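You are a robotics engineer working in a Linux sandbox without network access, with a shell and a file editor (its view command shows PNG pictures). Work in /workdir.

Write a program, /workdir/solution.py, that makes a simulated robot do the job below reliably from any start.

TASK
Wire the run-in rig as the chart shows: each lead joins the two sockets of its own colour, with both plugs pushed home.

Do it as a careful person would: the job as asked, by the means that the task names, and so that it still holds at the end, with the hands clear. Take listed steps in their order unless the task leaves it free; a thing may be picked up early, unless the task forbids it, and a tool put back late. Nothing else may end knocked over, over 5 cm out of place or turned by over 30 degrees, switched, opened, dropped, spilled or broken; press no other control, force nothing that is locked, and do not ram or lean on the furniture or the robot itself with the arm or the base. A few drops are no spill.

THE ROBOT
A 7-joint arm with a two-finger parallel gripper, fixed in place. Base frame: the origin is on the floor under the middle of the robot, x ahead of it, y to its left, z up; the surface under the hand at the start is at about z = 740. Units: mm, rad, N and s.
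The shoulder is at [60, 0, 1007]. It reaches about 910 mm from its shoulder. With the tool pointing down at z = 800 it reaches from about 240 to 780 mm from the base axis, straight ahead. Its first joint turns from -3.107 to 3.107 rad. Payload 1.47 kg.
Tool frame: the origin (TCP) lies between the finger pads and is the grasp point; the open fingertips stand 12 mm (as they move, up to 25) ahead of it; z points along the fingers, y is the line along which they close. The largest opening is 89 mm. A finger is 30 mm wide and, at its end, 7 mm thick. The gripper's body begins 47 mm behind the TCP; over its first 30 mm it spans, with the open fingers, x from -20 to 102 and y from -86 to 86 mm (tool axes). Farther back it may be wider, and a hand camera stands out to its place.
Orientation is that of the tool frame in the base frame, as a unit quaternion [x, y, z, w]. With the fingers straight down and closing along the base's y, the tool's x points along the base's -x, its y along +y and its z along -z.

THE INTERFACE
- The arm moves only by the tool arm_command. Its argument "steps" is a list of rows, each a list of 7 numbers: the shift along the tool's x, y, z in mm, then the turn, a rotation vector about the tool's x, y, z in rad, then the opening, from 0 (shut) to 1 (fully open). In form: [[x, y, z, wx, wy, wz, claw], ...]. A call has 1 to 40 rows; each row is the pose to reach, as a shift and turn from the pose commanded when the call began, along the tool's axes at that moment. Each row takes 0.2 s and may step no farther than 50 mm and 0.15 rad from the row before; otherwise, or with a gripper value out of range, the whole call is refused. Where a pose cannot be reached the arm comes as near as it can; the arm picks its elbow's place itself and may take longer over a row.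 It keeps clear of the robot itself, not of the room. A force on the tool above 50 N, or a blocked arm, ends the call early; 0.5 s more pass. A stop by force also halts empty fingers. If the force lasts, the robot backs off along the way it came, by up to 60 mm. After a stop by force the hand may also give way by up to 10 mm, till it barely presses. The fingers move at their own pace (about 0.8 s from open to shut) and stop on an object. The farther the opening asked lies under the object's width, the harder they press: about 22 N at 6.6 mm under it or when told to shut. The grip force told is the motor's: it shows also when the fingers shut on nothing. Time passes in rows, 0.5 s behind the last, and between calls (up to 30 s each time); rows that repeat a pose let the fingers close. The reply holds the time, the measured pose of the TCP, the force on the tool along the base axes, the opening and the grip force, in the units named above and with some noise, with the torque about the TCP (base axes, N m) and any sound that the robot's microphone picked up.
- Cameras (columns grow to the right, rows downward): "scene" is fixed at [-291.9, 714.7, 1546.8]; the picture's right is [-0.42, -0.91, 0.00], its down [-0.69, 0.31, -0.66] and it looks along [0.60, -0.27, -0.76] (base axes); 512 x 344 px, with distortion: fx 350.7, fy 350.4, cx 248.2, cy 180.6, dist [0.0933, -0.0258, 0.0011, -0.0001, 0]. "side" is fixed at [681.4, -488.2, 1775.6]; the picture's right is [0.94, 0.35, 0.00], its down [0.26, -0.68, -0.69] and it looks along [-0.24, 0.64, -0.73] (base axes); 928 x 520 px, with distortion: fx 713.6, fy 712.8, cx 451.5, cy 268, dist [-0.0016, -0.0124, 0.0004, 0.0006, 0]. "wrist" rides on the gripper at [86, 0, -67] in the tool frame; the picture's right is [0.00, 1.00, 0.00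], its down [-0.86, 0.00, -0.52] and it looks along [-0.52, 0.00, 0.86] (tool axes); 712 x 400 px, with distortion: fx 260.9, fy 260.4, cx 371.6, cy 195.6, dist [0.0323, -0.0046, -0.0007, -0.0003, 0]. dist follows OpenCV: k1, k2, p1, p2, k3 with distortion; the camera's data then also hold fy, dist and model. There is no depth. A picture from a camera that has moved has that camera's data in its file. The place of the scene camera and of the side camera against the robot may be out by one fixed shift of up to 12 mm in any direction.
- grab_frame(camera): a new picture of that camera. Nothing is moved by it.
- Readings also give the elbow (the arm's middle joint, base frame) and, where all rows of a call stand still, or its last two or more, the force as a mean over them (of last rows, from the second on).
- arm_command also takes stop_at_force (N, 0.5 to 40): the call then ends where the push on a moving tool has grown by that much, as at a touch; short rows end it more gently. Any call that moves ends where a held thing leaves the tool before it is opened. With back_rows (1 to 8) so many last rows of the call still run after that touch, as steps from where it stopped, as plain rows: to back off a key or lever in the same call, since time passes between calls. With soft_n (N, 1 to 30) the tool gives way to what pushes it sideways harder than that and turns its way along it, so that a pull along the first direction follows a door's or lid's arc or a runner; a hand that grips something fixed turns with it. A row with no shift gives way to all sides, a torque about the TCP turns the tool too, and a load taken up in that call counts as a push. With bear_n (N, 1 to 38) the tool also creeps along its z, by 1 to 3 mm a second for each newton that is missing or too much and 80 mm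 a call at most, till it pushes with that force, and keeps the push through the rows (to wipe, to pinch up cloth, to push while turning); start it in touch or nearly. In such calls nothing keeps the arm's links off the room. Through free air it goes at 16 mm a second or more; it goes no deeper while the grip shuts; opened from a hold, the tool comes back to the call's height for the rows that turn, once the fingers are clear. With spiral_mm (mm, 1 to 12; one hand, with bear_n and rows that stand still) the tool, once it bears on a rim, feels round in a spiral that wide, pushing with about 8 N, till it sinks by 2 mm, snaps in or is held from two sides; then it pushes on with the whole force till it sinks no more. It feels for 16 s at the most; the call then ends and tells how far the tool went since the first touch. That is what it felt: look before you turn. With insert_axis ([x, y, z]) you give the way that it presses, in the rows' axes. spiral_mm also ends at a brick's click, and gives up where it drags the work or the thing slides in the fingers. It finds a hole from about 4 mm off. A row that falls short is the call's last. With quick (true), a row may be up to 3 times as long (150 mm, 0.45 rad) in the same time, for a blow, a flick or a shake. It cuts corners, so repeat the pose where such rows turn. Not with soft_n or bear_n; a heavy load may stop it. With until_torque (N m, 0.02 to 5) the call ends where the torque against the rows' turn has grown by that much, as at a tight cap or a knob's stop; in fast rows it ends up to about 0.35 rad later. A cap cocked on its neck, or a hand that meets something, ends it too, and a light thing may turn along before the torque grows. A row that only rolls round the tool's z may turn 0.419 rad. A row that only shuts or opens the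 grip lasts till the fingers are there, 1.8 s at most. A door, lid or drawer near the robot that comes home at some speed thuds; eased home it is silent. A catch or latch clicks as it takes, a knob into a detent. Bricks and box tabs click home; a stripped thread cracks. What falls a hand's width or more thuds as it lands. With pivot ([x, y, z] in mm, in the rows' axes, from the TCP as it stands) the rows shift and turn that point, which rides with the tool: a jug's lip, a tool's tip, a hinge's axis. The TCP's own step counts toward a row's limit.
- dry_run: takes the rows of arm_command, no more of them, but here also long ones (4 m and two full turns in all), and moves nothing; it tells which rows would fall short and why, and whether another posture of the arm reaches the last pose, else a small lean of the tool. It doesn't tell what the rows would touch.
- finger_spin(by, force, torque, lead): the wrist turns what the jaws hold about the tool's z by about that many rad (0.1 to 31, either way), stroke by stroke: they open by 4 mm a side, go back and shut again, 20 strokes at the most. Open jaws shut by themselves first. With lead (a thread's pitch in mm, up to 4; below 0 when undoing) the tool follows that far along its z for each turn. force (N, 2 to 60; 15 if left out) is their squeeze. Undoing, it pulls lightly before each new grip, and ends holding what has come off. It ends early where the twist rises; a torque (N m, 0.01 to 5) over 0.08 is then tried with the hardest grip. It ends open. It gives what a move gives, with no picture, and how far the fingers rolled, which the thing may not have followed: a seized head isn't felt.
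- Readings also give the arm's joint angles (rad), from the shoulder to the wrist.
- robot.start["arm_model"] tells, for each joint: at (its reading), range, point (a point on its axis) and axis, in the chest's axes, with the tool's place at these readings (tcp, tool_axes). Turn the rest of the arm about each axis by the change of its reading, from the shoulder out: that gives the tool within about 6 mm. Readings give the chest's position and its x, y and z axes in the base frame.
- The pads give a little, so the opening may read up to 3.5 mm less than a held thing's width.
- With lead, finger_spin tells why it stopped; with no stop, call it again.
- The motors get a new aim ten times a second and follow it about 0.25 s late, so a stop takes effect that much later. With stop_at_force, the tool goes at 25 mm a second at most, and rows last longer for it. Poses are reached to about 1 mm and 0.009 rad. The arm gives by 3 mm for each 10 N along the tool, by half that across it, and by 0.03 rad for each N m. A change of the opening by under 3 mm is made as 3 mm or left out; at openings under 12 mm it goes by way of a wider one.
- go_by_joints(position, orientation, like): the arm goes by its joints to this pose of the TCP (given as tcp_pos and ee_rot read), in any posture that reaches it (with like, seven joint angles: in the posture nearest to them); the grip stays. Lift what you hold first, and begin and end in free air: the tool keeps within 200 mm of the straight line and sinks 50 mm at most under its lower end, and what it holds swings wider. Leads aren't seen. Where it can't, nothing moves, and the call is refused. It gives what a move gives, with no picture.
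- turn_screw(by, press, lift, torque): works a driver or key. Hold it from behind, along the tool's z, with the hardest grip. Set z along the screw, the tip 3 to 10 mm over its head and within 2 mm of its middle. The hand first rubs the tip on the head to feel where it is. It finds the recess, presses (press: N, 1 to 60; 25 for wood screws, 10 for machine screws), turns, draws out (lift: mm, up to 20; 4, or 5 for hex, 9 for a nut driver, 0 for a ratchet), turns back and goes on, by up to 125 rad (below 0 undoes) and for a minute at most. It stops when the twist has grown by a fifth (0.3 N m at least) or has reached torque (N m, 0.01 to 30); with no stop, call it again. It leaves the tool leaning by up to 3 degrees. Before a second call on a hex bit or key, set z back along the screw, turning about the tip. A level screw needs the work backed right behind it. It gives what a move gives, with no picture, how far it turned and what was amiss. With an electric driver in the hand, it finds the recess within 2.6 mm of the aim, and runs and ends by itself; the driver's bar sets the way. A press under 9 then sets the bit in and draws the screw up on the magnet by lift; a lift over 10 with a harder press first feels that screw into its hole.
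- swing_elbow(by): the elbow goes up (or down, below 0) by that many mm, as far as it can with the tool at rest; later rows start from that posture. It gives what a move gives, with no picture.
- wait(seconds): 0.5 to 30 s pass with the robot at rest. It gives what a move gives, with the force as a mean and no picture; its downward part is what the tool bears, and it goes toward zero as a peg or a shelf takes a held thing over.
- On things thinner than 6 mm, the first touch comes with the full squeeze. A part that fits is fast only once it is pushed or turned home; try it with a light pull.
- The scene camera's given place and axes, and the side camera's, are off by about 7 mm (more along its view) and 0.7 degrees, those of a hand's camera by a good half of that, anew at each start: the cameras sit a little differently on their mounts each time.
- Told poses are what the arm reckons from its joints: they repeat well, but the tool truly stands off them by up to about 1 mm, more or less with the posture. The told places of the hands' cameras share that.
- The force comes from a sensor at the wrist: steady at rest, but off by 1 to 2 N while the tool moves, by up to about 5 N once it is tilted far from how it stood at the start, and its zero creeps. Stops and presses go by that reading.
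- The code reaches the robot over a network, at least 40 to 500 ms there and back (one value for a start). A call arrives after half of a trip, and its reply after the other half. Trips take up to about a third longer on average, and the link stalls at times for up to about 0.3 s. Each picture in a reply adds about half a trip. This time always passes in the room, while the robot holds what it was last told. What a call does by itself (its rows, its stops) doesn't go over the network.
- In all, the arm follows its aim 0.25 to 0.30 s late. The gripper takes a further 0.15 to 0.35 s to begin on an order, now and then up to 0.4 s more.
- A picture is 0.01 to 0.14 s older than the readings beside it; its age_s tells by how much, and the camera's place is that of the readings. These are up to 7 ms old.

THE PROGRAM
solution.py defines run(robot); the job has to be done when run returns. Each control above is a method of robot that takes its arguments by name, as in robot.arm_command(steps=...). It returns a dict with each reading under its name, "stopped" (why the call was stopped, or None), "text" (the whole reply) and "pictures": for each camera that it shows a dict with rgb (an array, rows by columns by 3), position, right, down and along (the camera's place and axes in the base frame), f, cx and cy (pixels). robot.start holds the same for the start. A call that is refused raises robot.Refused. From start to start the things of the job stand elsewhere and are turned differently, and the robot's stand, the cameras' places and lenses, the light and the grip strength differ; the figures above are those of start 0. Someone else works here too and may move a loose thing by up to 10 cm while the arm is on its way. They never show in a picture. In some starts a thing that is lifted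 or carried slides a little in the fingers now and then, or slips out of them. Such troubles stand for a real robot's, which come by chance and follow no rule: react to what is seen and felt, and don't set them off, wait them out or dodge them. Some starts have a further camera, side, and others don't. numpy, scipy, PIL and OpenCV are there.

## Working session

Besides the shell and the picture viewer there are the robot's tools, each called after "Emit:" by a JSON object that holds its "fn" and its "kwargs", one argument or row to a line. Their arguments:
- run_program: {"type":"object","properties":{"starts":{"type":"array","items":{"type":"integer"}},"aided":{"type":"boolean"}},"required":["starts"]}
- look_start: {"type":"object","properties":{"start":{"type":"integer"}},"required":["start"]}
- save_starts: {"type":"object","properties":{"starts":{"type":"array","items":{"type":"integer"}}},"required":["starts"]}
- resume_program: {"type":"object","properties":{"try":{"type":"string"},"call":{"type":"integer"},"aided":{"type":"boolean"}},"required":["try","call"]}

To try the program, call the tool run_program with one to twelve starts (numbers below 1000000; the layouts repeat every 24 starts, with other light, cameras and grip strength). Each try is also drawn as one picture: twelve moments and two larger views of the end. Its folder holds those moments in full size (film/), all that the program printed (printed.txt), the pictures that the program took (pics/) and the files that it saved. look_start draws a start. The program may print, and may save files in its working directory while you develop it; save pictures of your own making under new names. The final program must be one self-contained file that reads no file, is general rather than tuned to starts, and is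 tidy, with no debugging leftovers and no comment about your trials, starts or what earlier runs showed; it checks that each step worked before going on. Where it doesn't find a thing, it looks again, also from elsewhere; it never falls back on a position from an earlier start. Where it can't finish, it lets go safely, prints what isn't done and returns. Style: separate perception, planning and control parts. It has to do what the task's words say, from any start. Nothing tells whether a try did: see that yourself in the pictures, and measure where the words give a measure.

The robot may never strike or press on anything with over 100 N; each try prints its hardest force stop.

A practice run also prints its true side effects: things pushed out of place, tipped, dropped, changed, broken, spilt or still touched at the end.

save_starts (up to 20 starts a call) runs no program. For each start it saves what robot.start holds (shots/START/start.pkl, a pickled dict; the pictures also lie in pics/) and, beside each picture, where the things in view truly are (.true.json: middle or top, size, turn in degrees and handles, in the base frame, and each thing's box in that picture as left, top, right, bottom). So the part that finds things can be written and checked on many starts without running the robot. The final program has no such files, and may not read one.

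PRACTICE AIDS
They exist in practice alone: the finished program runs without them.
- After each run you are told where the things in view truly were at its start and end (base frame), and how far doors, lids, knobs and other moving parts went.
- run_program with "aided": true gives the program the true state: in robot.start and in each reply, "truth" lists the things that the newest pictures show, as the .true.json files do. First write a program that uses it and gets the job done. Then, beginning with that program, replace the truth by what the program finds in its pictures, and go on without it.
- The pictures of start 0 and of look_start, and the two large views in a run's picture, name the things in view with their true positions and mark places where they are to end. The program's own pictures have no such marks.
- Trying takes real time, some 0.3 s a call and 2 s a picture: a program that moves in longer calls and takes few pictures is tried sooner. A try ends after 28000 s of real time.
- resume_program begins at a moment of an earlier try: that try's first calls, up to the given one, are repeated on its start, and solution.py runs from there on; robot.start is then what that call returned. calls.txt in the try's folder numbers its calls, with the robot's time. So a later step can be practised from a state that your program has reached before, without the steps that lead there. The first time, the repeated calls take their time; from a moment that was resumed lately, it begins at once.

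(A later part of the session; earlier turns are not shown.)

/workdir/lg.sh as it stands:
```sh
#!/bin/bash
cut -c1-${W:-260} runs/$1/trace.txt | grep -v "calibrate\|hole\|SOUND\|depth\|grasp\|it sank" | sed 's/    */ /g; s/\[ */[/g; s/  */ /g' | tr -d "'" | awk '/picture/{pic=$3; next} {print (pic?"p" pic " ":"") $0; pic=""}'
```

Emit:
{"fn": "run_program", "kwargs": {
  "starts": [96,99,102,105,122,131,121,127],
  "aided": true
}}

```text
start 96: the program ran to its end; ended at 680 s after 281 calls; force stops 0; side effects: none; picture: runs/021_start96/film.png
truly, at the start (base frame, mm): red lead middle [74.0, 641.0, 743.0]; red plug middle [58.0, 751.0, 746.0], turned -23.0 degrees; red plug middle [165.0, 706.0, 746.0], turned -23.0 degrees; black lead middle [121.0, 495.0, 743.0]; black plug middle [211.0, 562.0, 746.0], turned -84.0 degrees; black plug middle [223.0, 447.0, 747.0], turned -85.0 degrees; yellow lead middle [212.0, 413.0, 743.0]; yellow plug middle [262.0, 513.0, 746.0], turned -58.0 degrees; yellow plug middle [324.0, 415.0, 746.0], turned -58.0 degrees; green lead middle [324.0, 295.0, 743.0]; green plug middle [365.0, 400.0, 746.0], turned -53.0 degrees; green plug middle [435.0, 307.0, 746.0], turned -53.0 degrees; blue lead middle [553.0, 83.0, 743.0]; blue plug middle [585.0, 190.0, 746.0], turned -48.0 degrees; blue plug middle [663.0, 104.0, 746.0], turned -48.0 degrees
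truly, at the end (base frame, mm): red lead middle [220.0, 506.0, 773.0]; red plug middle [246.0, 614.0, 786.0], turned -45.0 degrees; red plug middle [327.0, 533.0, 786.0], turned -45.0 degrees; black lead middle [246.0, 481.0, 771.0]; black plug middle [272.0, 588.0, 786.0], turned -45.0 degrees; black plug middle [353.0, 506.0, 786.0], turned -45.0 degrees; yellow lead middle [414.0, 317.0, 774.0]; yellow plug middle [423.0, 437.0, 786.0], turned -45.0 degrees; yellow plug middle [534.0, 325.0, 786.0], turned -45.0 degrees; green lead middle [441.0, 291.0, 772.0]; green plug middle [449.0, 411.0, 786.0], turned -45.0 degrees; green plug middle [561.0, 299.0, 786.0], turned -45.0 degrees; blue lead middle [475.0, 298.0, 776.0]; blue plug middle [475.0, 385.0, 786.0], turned 107.0 degrees; blue plug middle [587.0, 273.0, 786.0], turned -45.0 degrees
Trying again: a yellow plug is not where it was seen
Trying again: a red plug is not where it was seen
All ten plugs are home.

start 99: the program ran to its end; ended at 689 s after 283 calls; force stops 0; side effects: none; picture: runs/021_start99/film.png
truly, at the start (base frame, mm): red lead middle [66.0, 434.0, 742.0]; red plug middle [88.0, 543.0, 746.0], turned -43.0 degrees; red plug middle [173.0, 464.0, 747.0], turned -42.0 degrees; black lead middle [160.0, 475.0, 743.0]; black plug middle [181.0, 585.0, 746.0], turned -42.0 degrees; black plug middle [267.0, 506.0, 746.0], turned -42.0 degrees; yellow lead middle [275.0, 386.0, 743.0]; yellow plug middle [319.0, 489.0, 746.0], turned -54.0 degrees; yellow plug middle [387.0, 394.0, 746.0], turned -54.0 degrees; green lead middle [351.0, 226.0, 743.0]; green plug middle [391.0, 331.0, 746.0], turned -52.0 degrees; green plug middle [463.0, 240.0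, 746.0], turned -52.0 degrees; blue lead middle [447.0, 119.0, 743.0]; blue plug middle [508.0, 213.0, 746.0], turned -64.0 degrees; blue plug middle [559.0, 109.0, 746.0], turned -64.0 degrees
truly, at the end (base frame, mm): red lead middle [220.0, 507.0, 772.0]; red plug middle [246.0, 614.0, 786.0], turned -45.0 degrees; red plug middle [327.0, 533.0, 786.0], turned -45.0 degrees; black lead middle [246.0, 481.0, 769.0]; black plug middle [272.0, 588.0, 786.0], turned -45.0 degrees; black plug middle [353.0, 506.0, 786.0], turned -45.0 degrees; yellow lead middle [415.0, 317.0, 771.0]; yellow plug middle [423.0, 437.0, 786.0], turned -45.0 degrees; yellow plug middle [534.0, 325.0, 786.0], turned -45.0 degrees; green lead middle [441.0, 292.0, 769.0]; green plug middle [449.0, 411.0, 786.0], turned -45.0 degrees; green plug middle [561.0, 299.0, 786.0], turned -45.0 degrees; blue lead middle [467.0, 265.0, 773.0]; blue plug middle [475.0, 385.0, 786.0], turned -45.0 degrees; blue plug middle [587.0, 273.0, 786.0], turned -45.0 degrees
All ten plugs are home.

start 102: the program ran to its end; ended at 767 s after 291 calls; force stops 0; side effects: none; picture: runs/021_start102/film.png
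truly, at the start (base frame, mm): red lead middle [194.0, 585.0, 743.0]; red plug middle [155.0, 690.0, 746.0], turned -11.0 degrees; red plug middle [269.0, 668.0, 746.0], turned -11.0 degrees; black lead middle [301.0, 428.0, 743.0]; black plug middle [292.0, 540.0, 746.0], turned -27.0 degrees; black plug middle [396.0, 487.0, 746.0], turned -27.0 degrees; yellow lead middle [440.0, 243.0, 743.0]; yellow plug middle [488.0, 344.0, 746.0], turned -57.0 degrees; yellow plug middle [551.0, 246.0, 746.0], turned -57.0 degrees; green lead middle [345.0, 205.0, 740.0]; green plug middle [385.0, 309.0, 746.0], turned -52.0 degrees; green plug middle [457.0, 218.0, 747.0], turned -52.0 degrees; blue lead middle [680.0, 53.0, 743.0]; blue plug middle [711.0, 160.0, 746.0], turned -47.0 degrees; blue plug middle [790.0, 75.0, 746.0], turned -47.0 degrees
truly, at the end (base frame, mm): red lead middle [326.0, 472.0, 771.0]; red plug middle [352.0, 579.0, 786.0], turned -45.0 degrees; red plug middle [433.0, 497.0, 786.0], turned -45.0 degrees; black lead middle [353.0, 445.0, 769.0]; black plug middle [378.0, 552.0, 786.0], turned -45.0 degrees; black plug middle [459.0, 471.0, 786.0], turned -45.0 degrees; yellow lead middle [521.0, 282.0, 770.0]; yellow plug middle [529.0, 402.0, 786.0], turned -45.0 degrees; yellow plug middle [640.0, 290.0, 786.0], turned -45.0 degrees; green lead middle [547.0, 256.0, 775.0]; green plug middle [555.0, 376.0, 786.0], turned -45.0 degrees; green plug middle [667.0, 264.0, 786.0], turned -45.0 degrees; blue lead middle [573.0, 230.0, 773.0]; blue plug middle [581.0, 349.0, 786.0], turned -45.0 degrees; blue plug middle [693.0, 238.0, 786.0], turned -45.0 degrees
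Trying again: a red plug is not where it was seen
Trying again: a blue plug is not where it was seen
All ten plugs are home.

start 105: the program ran to its end; ended at 937 s after 368 calls; force stops 0; side effects: none; picture: runs/021_start105/film.png
truly, at the start (base frame, mm): red lead middle [104.0, 576.0, 743.0]; red plug middle [65.0, 681.0, 746.0], turned -10.0 degrees; red plug middle [179.0, 660.0, 746.0], turned -10.0 degrees; black lead middle [231.0, 391.0, 743.0]; black plug middle [247.0, 502.0, 746.0], turned -40.0 degrees; black plug middle [337.0, 428.0, 746.0], turned -40.0 degrees; yellow lead middle [411.0, 266.0, 743.0]; yellow plug middle [414.0, 373.0, 746.0], turned -28.0 degrees; yellow plug middle [516.0, 318.0, 746.0], turned -28.0 degrees; green lead middle [342.0, 202.0, 743.0]; green plug middle [368.0, 311.0, 746.0], turned -45.0 degrees; green plug middle [450.0, 229.0, 746.0], turned -45.0 degrees; blue lead middle [622.0, 139.0, 743.0]; blue plug middle [619.0, 250.0, 746.0], turned -29.0 degrees; blue plug middle [720.0, 194.0, 746.0], turned -29.0 degrees
truly, at the end (base frame, mm): red lead middle [220.0, 507.0, 772.0]; red plug middle [246.0, 614.0, 786.0], turned -45.0 degrees; red plug middle [327.0, 533.0, 786.0], turned -45.0 degrees; black lead middle [246.0, 481.0, 770.0]; black plug middle [272.0, 588.0, 786.0], turned -45.0 degrees; black plug middle [353.0, 506.0, 786.0], turned -45.0 degrees; yellow lead middle [409.0, 324.0, 771.0]; yellow plug middle [423.0, 437.0, 786.0], turned -45.0 degrees; yellow plug middle [534.0, 325.0, 786.0], turned -45.0 degrees; green lead middle [440.0, 292.0, 773.0]; green plug middle [449.0, 411.0, 786.0], turned -45.0 degrees; green plug middle [561.0, 299.0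, 786.0], turned -45.0 degrees; blue lead middle [472.0, 270.0, 773.0]; blue plug middle [587.0, 273.0, 786.0], turned -45.0 degrees; blue plug middle [475.0, 385.0, 786.0], turned -45.0 degrees
All ten plugs are home.

start 122: the program ran to its end; ended at 753 s after 310 calls; force stops 0; side effects: none; picture: runs/021_start122/film.png
truly, at the start (base frame, mm): red lead middle [233.0, 336.0, 743.0]; red plug middle [267.0, 442.0, 746.0], turned -49.0 degrees; red plug middle [344.0, 355.0, 746.0], turned -49.0 degrees; black lead middle [327.0, 185.0, 744.0]; black plug middle [338.0, 296.0, 746.0], turned -34.0 degrees; black plug middle [430.0, 228.0, 746.0], turned -37.0 degrees; yellow lead middle [393.0, 180.0, 743.0]; yellow plug middle [420.0, 289.0, 746.0], turned -44.0 degrees; yellow plug middle [502.0, 207.0, 746.0], turned -45.0 degrees; green lead middle [445.0, 53.0, 743.0]; green plug middle [509.0, 144.0, 746.0], turned -67.0 degrees; green plug middle [556.0, 38.0, 746.0], turned -67.0 degrees; blue lead middle [748.0, -46.0, 743.0]; blue plug middle [758.0, 65.0, 746.0], turned -36.0 degrees; blue plug middle [852.0, -3.0, 746.0], turned -36.0 degrees
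truly, at the end (base frame, mm): red lead middle [326.0, 330.0, 770.0]; red plug middle [352.0, 437.0, 786.0], turned -45.0 degrees; red plug middle [433.0, 356.0, 786.0], turned -45.0 degrees; black lead middle [353.0, 347.0, 780.0]; black plug middle [459.0, 329.0, 786.0], turned -45.0 degrees; black plug middle [378.0, 411.0, 786.0], turned -45.0 degrees; yellow lead middle [520.0, 141.0, 773.0]; yellow plug middle [529.0, 260.0, 786.0], turned -45.0 degrees; yellow plug middle [640.0, 149.0, 786.0], turned -45.0 degrees; green lead middle [552.0, 115.0, 763.0]; green plug middle [555.0, 234.0, 786.0], turned -45.0 degrees; green plug middle [667.0, 123.0, 786.0], turned -45.0 degrees; blue lead middle [572.0, 98.0, 777.0]; blue plug middle [693.0, 96.0, 786.0], turned -45.0 degrees; blue plug middle [581.0, 208.0, 786.0], turned -45.0 degrees
All ten plugs are home.

start 131: the program ran to its end; ended at 696 s after 293 calls; force stops 0; side effects: none; picture: runs/021_start131/film.png
truly, at the start (base frame, mm): red lead middle [230.0, 392.0, 743.0]; red plug middle [260.0, 500.0, 746.0], turned -47.0 degrees; red plug middle [339.0, 415.0, 746.0], turned -47.0 degrees; black lead middle [262.0, 223.0, 743.0]; black plug middle [293.0, 331.0, 746.0], turned -47.0 degrees; black plug middle [372.0, 246.0, 746.0], turned -47.0 degrees; yellow lead middle [478.0, 110.0, 744.0]; yellow plug middle [444.0, 209.0, 746.0], turned -17.0 degrees; yellow plug middle [563.0, 195.0, 746.0], turned -18.0 degrees; green lead middle [483.0, 121.0, 743.0]; green plug middle [528.0, 232.0, 746.0], turned -47.0 degrees; green plug middle [586.0, 130.0, 746.0], turned -50.0 degrees; blue lead middle [568.0, -50.0, 743.0]; blue plug middle [588.0, 60.0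, 746.0], turned -41.0 degrees; blue plug middle [675.0, -16.0, 746.0], turned -41.0 degrees
truly, at the end (base frame, mm): red lead middle [291.0, 366.0, 775.0]; red plug middle [317.0, 472.0, 786.0], turned -45.0 degrees; red plug middle [398.0, 391.0, 786.0], turned -45.0 degrees; black lead middle [314.0, 356.0, 771.0]; black plug middle [424.0, 365.0, 786.0], turned -45.0 degrees; black plug middle [343.0, 446.0, 786.0], turned -45.0 degrees; yellow lead middle [485.0, 176.0, 772.0]; yellow plug middle [493.0, 296.0, 786.0], turned -45.0 degrees; yellow plug middle [605.0, 184.0, 786.0], turned -45.0 degrees; green lead middle [513.0, 150.0, 769.0]; green plug middle [520.0, 269.0, 786.0], turned -45.0 degrees; green plug middle [631.0, 158.0, 786.0], turned -45.0 degrees; blue lead middle [538.0, 123.0, 774.0]; blue plug middle [546.0, 243.0, 786.0], turned -45.0 degrees; blue plug middle [658.0, 132.0, 786.0], turned -45.0 degrees
All ten plugs are home.

start 121: the program ran to its end; ended at 954 s after 341 calls; force stops 0; side effects: none; picture: runs/021_start121/film.png
truly, at the start (base frame, mm): red lead middle [175.0, 447.0, 744.0]; red plug middle [116.0, 553.0, 746.0], turned 1.0 degrees; red plug middle [237.0, 531.0, 746.0], turned 2.0 degrees; black lead middle [207.0, 475.0, 743.0]; black plug middle [211.0, 588.0, 746.0], turned -34.0 degrees; black plug middle [306.0, 522.0, 746.0], turned -33.0 degrees; yellow lead middle [307.0, 411.0, 743.0]; yellow plug middle [368.0, 512.0, 746.0], turned -70.0 degrees; yellow plug middle [407.0, 403.0, 746.0], turned -70.0 degrees; green lead middle [308.0, 260.0, 742.0]; green plug middle [323.0, 371.0, 747.0], turned -39.0 degrees; green plug middle [414.0, 299.0, 746.0],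 turned -39.0 degrees; blue lead middle [579.0, 188.0, 743.0]; blue plug middle [659.0, 266.0, 746.0], turned -76.0 degrees; blue plug middle [686.0, 154.0, 746.0], turned -76.0 degrees
truly, at the end (base frame, mm): red lead middle [255.0, 542.0, 773.0]; red plug middle [281.0, 649.0, 786.0], turned -45.0 degrees; red plug middle [363.0, 568.0, 786.0], turned -45.0 degrees; black lead middle [282.0, 516.0, 771.0]; black plug middle [307.0, 623.0, 786.0], turned -45.0 degrees; black plug middle [389.0, 542.0, 786.0], turned -45.0 degrees; yellow lead middle [459.0, 346.0, 775.0]; yellow plug middle [458.0, 472.0, 786.0], turned -45.0 degrees; yellow plug middle [570.0, 361.0, 786.0], turned -45.0 degrees; green lead middle [475.0, 326.0, 776.0]; green plug middle [484.0, 446.0, 786.0], turned -45.0 degrees; green plug middle [596.0, 334.0, 786.0], turned -45.0 degrees; blue lead middle [504.0, 347.0, 796.0]; blue plug middle [510.0, 420.0, 786.0], turned -45.0 degrees; blue plug middle [622.0, 308.0, 786.0], turned -46.0 degrees
Trying again: a blue plug is not where it was seen
Trying again: a green plug is not where it was seen
All ten plugs are home.

start 127: the program ran to its end; ended at 982 s after 370 calls; force stops 0; side effects: none; picture: runs/021_start127/film.png
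truly, at the start (base frame, mm): red lead middle [192.0, 342.0, 743.0]; red plug middle [145.0, 443.0, 746.0], turned -6.0 degrees; red plug middle [260.0, 431.0, 746.0], turned -6.0 degrees; black lead middle [412.0, 192.0, 743.0]; black plug middle [371.0, 294.0, 746.0], turned -10.0 degrees; black plug middle [485.0, 280.0, 746.0], turned -12.0 degrees; yellow lead middle [439.0, 221.0, 744.0]; yellow plug middle [457.0, 332.0, 746.0], turned -40.0 degrees; yellow plug middle [545.0, 256.0, 746.0], turned -39.0 degrees; green lead middle [548.0, 102.0, 743.0]; green plug middle [577.0, 210.0, 746.0], turned -46.0 degrees; green plug middle [657.0, 126.0, 746.0], turned -46.0 degrees; blue lead middle [714.0, -29.0, 743.0]; blue plug middle [700.0, 82.0, 746.0], turned -24.0 degrees; blue plug middle [806.0, 34.0, 746.0], turned -24.0 degrees
truly, at the end (base frame, mm): red lead middle [412.0, 369.0, 779.0]; red plug middle [387.0, 472.0, 786.0], turned -45.0 degrees; red plug middle [469.0, 391.0, 786.0], turned 26.0 degrees; black lead middle [387.0, 339.0, 774.0]; black plug middle [413.0, 446.0, 786.0], turned -45.0 degrees; black plug middle [495.0, 365.0, 786.0], turned -45.0 degrees; yellow lead middle [556.0, 176.0, 772.0]; yellow plug middle [564.0, 296.0, 786.0], turned -45.0 degrees; yellow plug middle [676.0, 184.0, 786.0], turned -45.0 degrees; green lead middle [583.0, 150.0, 770.0]; green plug middle [590.0, 270.0, 786.0], turned -45.0 degrees; green plug middle [702.0, 158.0, 786.0], turned -45.0 degrees; blue lead middle [608.0, 124.0, 774.0]; blue plug middle [617.0, 243.0, 786.0], turned -45.0 degrees; blue plug middle [728.0, 132.0, 786.0], turned -45.0 degrees
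Trying again: a yellow plug is not where it was seen
Trying again: a yellow plug is not where it was seen
Trying again: a yellow plug is not where it was seen
Trying again: a yellow plug is not where it was seen
Trying again: a yellow plug is not where it was seen
Trying again: a yellow plug is not where it was seen
Trying again: a yellow plug is not where it was seen
All ten plugs are home.
```

```bash
cd /workdir; W=210 ./lg.sh 021_start127 | grep -v "pin \|shut\|gap " | head -150
```

```text
p6  58.2 by joints [0.412, 0.276, -0.202, 1.773, -0.222, 1.005, 2.859]
p7  61.0 loose *red [-132.1 300.5 6.5] h39 0.98 | *bla [-150.8 124.7 6.5] h35 0.88 | *bla [-80.4 34.9 6.5] h33 0.77 | *yel [-63.6 91.6 6.5] h5 0.98 | *yel [-55.9 -23.9 6.5] h6 0.95 | *gre [-65.
 61.0 loose *red [-131.9 301. 6.7] h39 0.99 | *bla [-80. 35.8 6.9] h37 0.96 | *bla [-150.6 126. 7. ] h36 0.92 | *yel [-63.4 91.4 6.4] h4 0.74 | *yel [-55.1 -24.8 6.3] h3 0.74 | *gre [-64.
 61.0 loose *bla [-79.6 35.9 6.6] h30 0.97 | *bla [-149.8 125.8 6.7] h35 0.95 | *yel [-63. 91.9 6.7] h4 0.98 | *gre [-67.2 -195.6 6.4] h-5 0.73 | *gre [-64.9 -79.5 6.3] h-4 0.71 | *blu [-6
 61.0 loose *bla [-79.8 35.2 6.7] h33 0.98 | *yel [-62.6 91.9 6.8] h5 0.98 | *yel [-54.7 -23.6 6.6] h5 0.98 | *gre [-64.6 -78.6 6.7] h-1 0.97 | *gre [-66.9 -194.7 6.6] h-1 0.96 | *blu [-67.4 
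 61.0 loose *bla [-79.9 34.8 7.1] h34 0.94 | *yel [-63.5 91.2 7.4] h4 0.98 | *yel [-54.7 -23.5 7. ] h6 0.98 | *gre [-64.8 -78.5 6.8] h-1 0.98 | *gre [-67.5 -194.2 6.9] h-1 0.97 | *blu [-68.6 
 61.0 loose *yel [-54.8 -23.5 6.7] h6 0.99 | *gre [-66.9 -194.3 6.6] h-1 0.98 | *gre [-64.5 -78.3 6.6] h-1 0.98 | *blu [-67.9 -257.2 6.7] h20 0.99 | *blu [-26.4 -365.6 6.6] h19 0.97 ; kept 4
p8  99.3 loose *red [-132.9 300.7 6.5] h39 0.99 | *red [-206. 390.7 6.6] h39 0.98 | *yel [-63.9 92. 6.7] h4 0.99 ; kept 7
 99.3 search red True
 99.3 MOVE (green, [-66.9 -194.3 6.6] h-1, 0.98, 8) [bla>red, yel>bla]
 99.3 pick (body, set 8, 26.0, 1.5, lean 0, direct, , 0.0 0.0 0.0, [-0. 2.6])
p9  113.9 loose *gre [-67. -194.2 6.7] h-1 0.99 | *gre [-64.8 -78.5 6.8] h-1 0.98 ; kept 8
 113.9 pick (body, set 8, 26.0, 1.5, lean 0, direct, , 0.0 0.0 0.0, [-0. 2.6])
p11  151.8 loose *yel [-55.1 -24.5 7.4] h6 0.98 | *gre [-64. -79.2 7.4] h6 0.98 | *blu [-67.7 -257. 7. ] h20 0.99 | *blu [-26.6 -365.1 7.2] h17 0.98 ; kept 5
 151.8 MOVE (yellow, [-55.1 -24.5 7.4] h6, 0.98, 7) [bla>red, yel>bla]
 151.8 pick (body, set 8, 26.0, 1.5, lean 0, direct, , 0.0 0.0 0.0, [-0. 2.7])
p12  166.8 loose *yel [-63.5 91.4 7. ] h5 0.99 | *yel [-54.9 -23.6 6.8] h6 0.97 ; kept 7
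 166.8 pick (body, set 8, 26.0, 1.5, lean 0, direct, , 0.0 0.0 0.0, [-0. 2.7])
p14  209.2 loose *gre [-64.1 -78.9 7. ] h7 0.98 | *blu [-67.9 -256.9 7.1] h19 0.99 | *blu [-26.6 -365.1 7. ] h16 0.98 ; kept 5
 209.2 MOVE (green, [-64.1 -78.9 7. ] h7, 0.98, 5) [bla>red]
 209.2 pick (body, set 8, 26.0, 1.5, lean 0, direct, , 0.0 0.0 0.0, [-0. 2.6])
p15  225.9 loose *gre [-63.6 -78.7 6.7] h6 0.98 ; kept 7
 225.9 pick (body, set 8, 26.0, 1.5, lean 0, direct, , 0.0 0.0 0.0, [-0. 2.6])
p17  264.6 loose *bla [-80.9 33.3 7.8] h34 0.74 | *yel [-86.1 52.9 6.7] h54 0.98 ; kept 5
 264.6 MOVE (blue, [-67.9 -256.9 7.1] h19, 0.99, 6) [bla>red, yel>bla]
 264.6 pick (body, set 8, 26.0, 1.5, lean 0, direct, , 0.0 0.0 0.0, [-0. 2.1])
p18  278.5 loose *blu [-67.8 -257.3 6.8] h21 0.99 | *blu [-27.1 -365.4 7.1] h21 0.99 ; kept 5
 278.5 pick (body, set 8, 26.0, 1.5, lean 0, direct, , 0.0 0.0 0.0, [-0. 2.1])
p20  321.5 loose *bla [-80.7 32.4 7.8] h34 0.73 | *yel [-85.9 53.2 6.3] h53 0.95 | *blu [-62.6 -300.2 6.8] h-47 0.98 ; kept 3
 321.5 MOVE (blue, [-62.6 -300.2 6.8] h-47, 0.98, 9) [bla>red, yel>bla]
 321.5 pick (body, set 8, 26.0, 1.5, lean 0, direct, , 0.0 0.0 0.2, [-0.6 3. ])
p21  336.3 loose *blu [-61.9 -300.9 6.8] h-48 0.99 ; kept 5
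 336.3 pick (body, set 8, 26.0, 1.5, lean 0, direct, , 0.0 0.0 0.2, [-0.6 3. ])
p23  375.3 loose ; kept 5
 375.3 MOVE (red, [-206. 390.7 6.6] h39, 0.98, 0) [bla>red, yel>bla]
 375.3 pick (body, set 8, 26.0, 1.5, lean 0, direct, , 0.0 0.0 0.2, [-0.1 3. ])
p24  387.7 loose *red [-205.8 390.9 6.8] h39 0.98 | *red [-133.4 300.8 6.9] h39 0.98 ; kept 3
 387.7 pick (body, set 8, 26.0, 1.5, lean 0, direct, , 0.0 0.0 0.2, [-0.1 3. ])
 428.3 SPIRAL
p26  437.0 loose *yel [-86.2 52.3 7.2] h53 0.97 ; kept 3
 437.0 MOVE (red, [-133.4 300.8 6.9] h39, 0.74, 2) [bla>red, yel>bla]
 437.0 pick (body, set 8, 26.0, 1.5, lean 0, direct, , 0.0 0.0 0.0, [0. 2.8])
p27  453.6 loose *red [-132.4 296.7 7. ] h82 0.98 ; kept 3
 453.6 pick (body, set 8, 26.0, 1.5, lean 0, direct, , 0.0 0.0 0.5, [0. 2.])
p28  464.4 loose *red [-132.4 296.9 6.7] h83 0.99 ; kept 3
 464.4 pick (body, set 8, 26.0, 1.5, lean 0, direct, , 0.0 0.0 0.0, [0. 2.])
p30  508.2 loose *bla [-79.2 35.2 7. ] h35 0.81 | *yel [-86.2 52.1 7.7] h55 0.96 ; kept 1
 508.2 MOVE (black, [-149.8 125.8 6.7] h35, 0.95, 1) [yel>bla]
 508.2 pick (body, set 8, 26.0, 5.3, lean 0, direct, , 2.8 2.8 3.0, [0. 2.5])
p31  522.3 loose *bla [-151.2 124.9 6.8] h35 0.99 | *bla [-80.3 33.9 6.6] h35 0.66 ; kept 1
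 522.3 pick (body, set 8, 26.0, 1.5, lean 0, direct, , 0.1 0.1 0.3, [0. 2.5])
 561.2 SPIRAL
p33  569.7 loose *bla [-72.1 13.8 6.7] h-29 0.88 | *yel [-85.6 54. 7.1] h57 0.96 ; kept 0
 569.7 MOVE (black, [-72.1 13.8 6.7] h-29, 0.88, 3) [yel>bla]
 569.7 pick (body, set 8, 26.0, 5.3, lean 0, direct, , 1.0 1.0 1.3, [-0.7 3. ])
p34  585.0 loose *bla [-72.2 12.9 6.9] h-30 0.90 ; kept 1
 585.0 pick (body, set 8, 26.0, 5.3, lean 0, direct, , 1.0 1.0 1.3, [-0.8 3. ])
 621.8 SPIRAL
p36  630.0 loose ; kept 1
 630.0 MOVE (yellow, [-85.6 54. 7.1] h57, 0.58, 4) []
 630.0 pick (cord, set 70, 26.0, 0.8, lean 0, STAGE, , 0.0 6.4 6.4, [0. 1.9])
p37  641.6 loose ; kept 1
 641.6 SETBACK a yellow plug is not where it was seen
p38  654.5 loose *yel [-20.8 157.1 6.7] h78 0.60 ; kept 0
 654.5 search yellow True
 654.5 MOVE (yellow, [-20.8 157.1 6.7] h78, 0.60, 4) []
 654.5 pick (cord, set 129, 26.0, 0.8, lean 0, STAGE, , 0.0 7.6 7.6, [-0. 1.9])
p39  663.5 loose ; kept 1
 663.5 SETBACK a yellow plug is not where it was seen
 677.4 by joints [0.766, -0.021, -0.284, 2.098, -0.009, 1.066, 2.847]
p40  679.9 loose *yel [-21. 130.3 6.6] h78 0.77 ; kept 0
 679.9 search yellow True
 679.9 MOVE (yellow, [-21. 130.3 6.6] h78, 0.77, 4) []
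 679.9 pick (cord, set 109, 26.0, 0.8, lean 0, STAGE, , 0.0 7.2 7.2, [-0. 1.9])
p41  688.2 loose ; kept 1
 688.2 SETBACK a yellow plug is not where it was seen
 688.2 MOVE None []
p42  699.1 loose ; kept 0
 699.1 search yellow True
 699.1 MOVE None []
p43  706.0 loose *yel [-52.6 163.2 6.9] h76 0.66 ; kept 0
 706.0 search yellow True
 706.0 MOVE (yellow, [-52.6 163.2 6.9] h76, 0.66, 4) []
 706.0 pick (end, set 5, 26.0, 5.3, lean 0, STAGE, , 2.5 7.5 7.5, [-0. 1.9])
p44  715.6 loose ; kept 1
 715.6 SETBACK a yellow plug is not where it was seen
 715.6 MOVE None []
p45  728.7 loose ; kept 0
 728.7 search yellow True
 728.7 MOVE None []
p46  737.1 loose *yel [-20.8 111.1 6.6] h76 0.77 ; kept 0
 737.1 search yellow True
 737.1 MOVE (yellow, [-20.8 111.1 6.6] h76, 0.77, 4) []
 737.1 pick (cord, set 108, 26.0, 0.8, lean 0, STAGE, , 0.0 7.2 7.2, [-0. 1.9])
p47  745.1 loose ; kept 1
 745.1 SETBACK a yellow plug is not where it was seen
 745.1 MOVE None []
p48  756.3 loose ; kept 0
 756.3 search yellow True
 756.3 MOVE None []
p49  764.4 loose ; kept 0
 764.4 search yellow True
 764.4 MOVE None []
p50  772.8 loose *yel [-24.5 89.7 7. ] h77 0.70 ; kept 0
 772.8 search yellow True
 772.8 MOVE (yellow, [-24.5 89.7 7. ] h77, 0.70, 4) []
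 772.8 pick (cord, set 89, 26.0, 0.8, lean 0, STAGE, , 0.0 6.8 6.8, [-0. 2.])
p51  780.7 loose ; kept 1
 780.7 SETBACK a yellow plug is not where it was seen
 780.7 MOVE None []
p52  791.6 loose *yel [-51.9 82.8 7.2] h76 0.60 ; kept 0
 791.6 search yellow True
 791.6 MOVE (yellow, [-51.9 82.8 7.2] h76, 0.60, 4) []
 791.6 pick (cord, set 50, 26.0, 0.8, lean 0, STAGE, , 0.0 6.0 6.0, [-0. 1.6])
p53  801.5 loose ; kept 1
 801.5 SETBACK a yellow plug is not where it was seen
 801.5 MOVE None []
p54  813.3 loose ; kept 0
 813.3 search yellow True
 813.3 MOVE None []
 824.5 by joints [0.845, 0.576, 0.461, 1.328, 0.005, 1.581, -2.431]
p55  827.6 loose ; kept 0
 827.6 search yellow True
 827.6 MOVE None []
 827.6 search yellow False
 827.6 TUG yellow {red: 1788, black: 793, yellow: 2732, green: 2162, blue: 2339} [([-67.1 62.8 36.1] h75, False, np.float64(2.1), np.float64(0.4)), ([-67.1 62.8 36.1] h75, False, np.float64(2.
 827.6 pick (cord, set 43, 30.0, 0.8, lean 0, STAGE, , 0.4 2.1 2.6, [-0. 1.7])
 847.1 by joints [0.663, 0.073, -0.035, 1.991, 0.005, 1.077, 1.676]
 864.4 set down [-140. 20. 6.5] h30
p56  888.1 loose *yel [-141. 23. 6.6] h53 0.99 ; kept 0
 888.1 MOVE (yellow, [-141. 23. 6.6] h53, 0.99, 4) []
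 888.1 pick (body, set 8, 26.0, 1.5, lean 0, direct, , 0.0 0.0 0.0, [0. 1.9])
p57  900.5 loose *yel [-140.9 23. 6.7] h53 0.98 ; kept 0
 900.5 pick (body, set 8, 26.0, 1.5, lean 0, direct, , 0.0 0.0 0.0, [0. 1.9])
p59  939.0 loose ; kept 0
 939.0 MOVE None []
```

View /workdir/runs/021_start127/film.png

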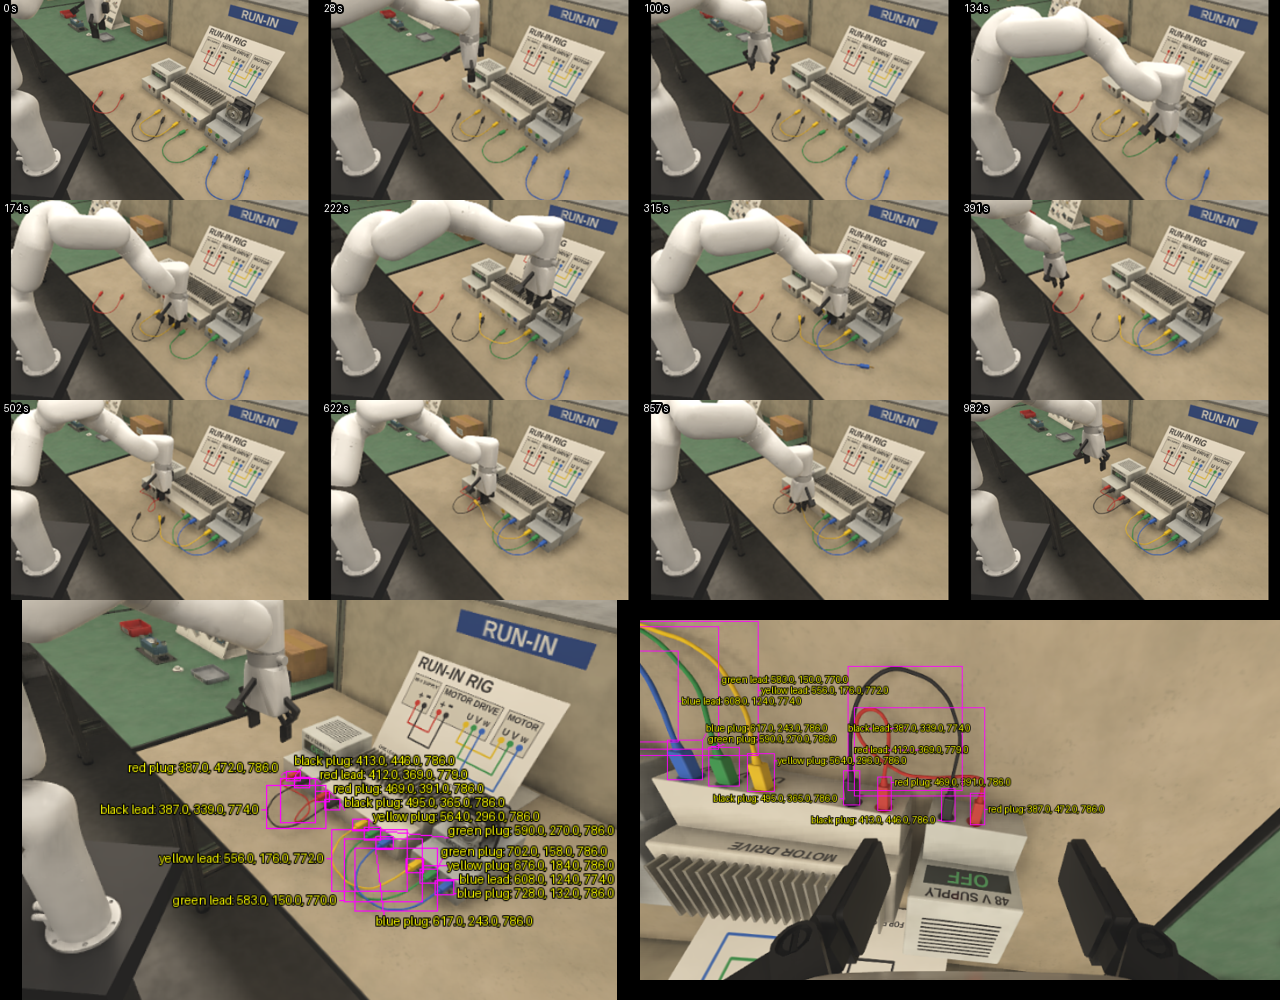

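```bash
cd /workdir && grep -c SPIRAL runs/02[01]_*/trace.txt; grep -B7 -A4 SPIRAL runs/021_*/trace.txt | cut -c1-170 | grep -v "picture\|loose\|pick" | head -90; grep calibrate runs/021_start127/trace.txt | tail -1
```

```text
runs/020_start100/trace.txt:5
runs/020_start101/trace.txt:1
runs/020_start103/trace.txt:0
runs/020_start104/trace.txt:0
runs/020_start106/trace.txt:1
runs/020_start107/trace.txt:1
runs/020_start97/trace.txt:3
runs/020_start98/trace.txt:0
runs/021_start102/trace.txt:2
runs/021_start105/trace.txt:1
runs/021_start121/trace.txt:1
runs/021_start122/trace.txt:1
runs/021_start127/trace.txt:3
runs/021_start131/trace.txt:3
runs/021_start96/trace.txt:0
runs/021_start99/trace.txt:0
runs/021_start102/trace.txt- 207.2    shut 12.8 True force 28.1
runs/021_start102/trace.txt- 207.2    grasp [-7.9  0.  20.6]
runs/021_start102/trace.txt- 225.5    pin [0.4 0.  0.8] pitch 0.9
runs/021_start102/trace.txt- 225.5    hole [ 0.   0.3 -0.3]
runs/021_start102/trace.txt- 230.6    depth [1.2 0.1 0.3] F [-12.4  -1.6   5. ]
runs/021_start102/trace.txt- 236.7    STOP call 83 stopped in row 6: it sank and bears again, or is held from two sides; the commanded pose is now the measured one [-1.5,
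runs/021_start102/trace.txt: 236.7    SPIRAL
runs/021_start102/trace.txt- 236.7    depth [10.4 -0.3  0.5] F [-1.6  0.6 -1.2]
runs/021_start102/trace.txt- 238.9    SOUND snap
runs/021_start102/trace.txt- 240.1    depth [18.  -0.2 -0.7] F [-0.5  0.4 -1.2]
--
runs/021_start102/trace.txt- 630.4    shut 13.2 True force 28.1
runs/021_start102/trace.txt- 630.4    grasp [-7.8 -0.  24.4]
runs/021_start102/trace.txt- 642.8    pin [0.9 0.  2.4] pitch 3.0
runs/021_start102/trace.txt- 642.8    hole [-0.  -0.4  0.1]
runs/021_start102/trace.txt- 647.9    depth [ 0.2 -0.3 -0.3] F [-12.8   4.    5.4]
runs/021_start102/trace.txt- 653.9    STOP call 243 stopped in row 6: it sank and bears again, or is held from two sides; the commanded pose is now the measured one [-0.3
runs/021_start102/trace.txt: 653.9    SPIRAL
runs/021_start102/trace.txt- 653.9    depth [10.3 -0.1  0.6] F [-0.6 -0.1 -0.4]
runs/021_start102/trace.txt- 656.2    SOUND snap
runs/021_start102/trace.txt- 657.4    depth [16.8  0.1 -0.4] F [-0.1  0.5 -0.7]
--
runs/021_start105/trace.txt- 208.0    shut 12.8 True force 27.6
runs/021_start105/trace.txt- 208.0    grasp [-7.4  0.  25.5]
runs/021_start105/trace.txt- 223.4    pin [-0.5  0.   1.4] pitch 2.2
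runs/021_start105/trace.txt- 223.4    hole [ 0.   0.1 -0.2]
runs/021_start105/trace.txt- 228.6    depth [ 0.1 -0.1 -0.1] F [-14.5  -2.6   5.9]
runs/021_start105/trace.txt- 234.3    STOP call 85 stopped in row 6: it sank and bears again, or is held from two sides; the commanded pose is now the measured one [-1.3,
runs/021_start105/trace.txt: 234.3    SPIRAL
runs/021_start105/trace.txt- 234.3    depth [ 7.5 -0.7  0.5] F [-1.5  0.4 -1.5]
runs/021_start105/trace.txt- 236.8    SOUND snap
runs/021_start105/trace.txt- 238.0    depth [17.1 -0.3 -1. ] F [-3.5 -0.7  0.2]
--
runs/021_start121/trace.txt- 604.9    shut 12.7 True force 27.9
runs/021_start121/trace.txt- 604.9    grasp [-8.   0.  20.2]
runs/021_start121/trace.txt- 614.3    pin [ 0.3 -0.   0.4] pitch 0.4
runs/021_start121/trace.txt- 614.3    hole [ 0.   0.5 -0.7]
runs/021_start121/trace.txt- 620.0    depth [-0.7  2.  -0.8] F [-14.   -3.7   3.6]
runs/021_start121/trace.txt- 626.5    STOP call 217 stopped in row 6: it sank and bears again, or is held from two sides; the commanded pose is now the measured one [-0.6
runs/021_start121/trace.txt: 626.5    SPIRAL
runs/021_start121/trace.txt- 626.5    depth [10.6 -1.  -0.3] F [-1.2 -0.4 -0.9]
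runs/021_start121/trace.txt- 628.9    SOUND snap
runs/021_start121/trace.txt- 630.4    depth [17.1 -1.   0. ] F [-0.1 -0.4 -0.9]
--
runs/021_start122/trace.txt- 634.6    shut 12.8 True force 26.4
runs/021_start122/trace.txt- 634.6    grasp [-8.1 -0.  20.3]
runs/021_start122/trace.txt- 650.0    pin [ 0.8 -0.   0.9] pitch 0.7
runs/021_start122/trace.txt- 650.0    hole [-0.   0.2 -0.3]
runs/021_start122/trace.txt- 654.2    depth [-0.4 -0.   0.1] F [-16.9  -0.9   8.2]
runs/021_start122/trace.txt- 659.0    STOP call 264 stopped in row 6: it sank and bears again, or is held from two sides; the commanded pose is now the measured one [-0.1
runs/021_start122/trace.txt: 659.0    SPIRAL
runs/021_start122/trace.txt- 659.0    depth [10.4  0.1  0.4] F [-0.6 -0.5  0.1]
runs/021_start122/trace.txt- 661.0    SOUND snap
runs/021_start122/trace.txt- 662.0    depth [15.8  0.2 -0.5] F [-0.2 -0.4 -0.2]
--
runs/021_start127/trace.txt- 402.0    shut 12.9 True force 27.6
runs/021_start127/trace.txt- 402.0    grasp [-8.   0.  20.4]
runs/021_start127/trace.txt- 417.0    pin [-0.3  0.   1. ] pitch 1.7
runs/021_start127/trace.txt- 417.0    hole [-0.   0.6 -0.7]
runs/021_start127/trace.txt- 422.2    depth [-0.7 -0.5  0.1] F [-16.8  -1.2   7.7]
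runs/021_start127/trace.txt- 428.3    STOP call 154 stopped in row 6: it sank and bears again, or is held from two sides; the commanded pose is now the measured one [-1.1
runs/021_start127/trace.txt: 428.3    SPIRAL
runs/021_start127/trace.txt- 428.3    depth [ 8.9 -0.4  0.8] F [-1.3  0.2 -0.6]
runs/021_start127/trace.txt- 430.8    SOUND snap
runs/021_start127/trace.txt- 432.0    depth [16.6 -0.2 -0.7] F [-2.7 -1.1 -0.2]
--
runs/021_start127/trace.txt- 537.9    shut 12.9 True force 28.0
runs/021_start127/trace.txt- 537.9    grasp [-8.4  0.  20.3]
runs/021_start127/trace.txt- 549.6    pin [ 0.3 -0.   0.9] pitch 1.2
runs/021_start127/trace.txt- 549.6    hole [-0.   0.5 -0.5]
runs/021_start127/trace.txt- 554.8    depth [-0.2 -0.1 -0.5] F [-17.    0.1   7.4]
runs/021_start127/trace.txt- 561.2    STOP call 203 stopped in row 6: it sank and bears again, or is held from two sides; the commanded pose is now the measured one [-0.3
runs/021_start127/trace.txt: 561.2    SPIRAL
runs/021_start127/trace.txt- 561.2    depth [ 9.8 -0.2  0.2] F [-1.3 -0.9 -0.4]
runs/021_start127/trace.txt- 563.5    SOUND snap
runs/021_start127/trace.txt- 564.8    depth [16.9 -0.3 -0.7] F [-2.7  0.6  0.1]
--
runs/021_start127/trace.txt- 600.7    shut 12.9 True force 28.0
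runs/021_start127/trace.txt- 600.7    grasp [-8.2  0.  24.5]
runs/021_start127/trace.txt- 610.3    pin [0.8 0.  1. ] pitch 1.0
runs/021_start127/trace.txt- 610.3    hole [ 0.   0.4 -0.3]
runs/021_start127/trace.txt- 615.4    depth [ 0.5 -0.2  0.4] F [-12.7   1.8   5.5]
runs/021_start127/trace.txt- 621.8    STOP call 227 stopped in row 6: it sank and bears again, or is held from two sides; the commanded pose is now the measured one [-1.2
runs/021_start127/trace.txt: 621.8    SPIRAL
runs/021_start127/trace.txt- 621.8    depth [10.3 -0.2  0.6] F [-1.9 -0.2 -0.5]
runs/021_start127/trace.txt- 624.1    SOUND snap
runs/021_start127/trace.txt- 625.4    depth [17.  -0.3 -0.3] F [-0.8 -0.1 -0.9]
--
runs/021_start131/trace.txt- 234.9    shut 12.8 True force 27.8
runs/021_start131/trace.txt- 234.9    grasp [-8.1  0.  20.5]
  61.0 calibrate [ 1.4  0.4 -7.2] [-0.2 -0.3 -0.2] [566.6 310.6 740.6] [8, 3, 6, 7, 6, 5] 0.12
```

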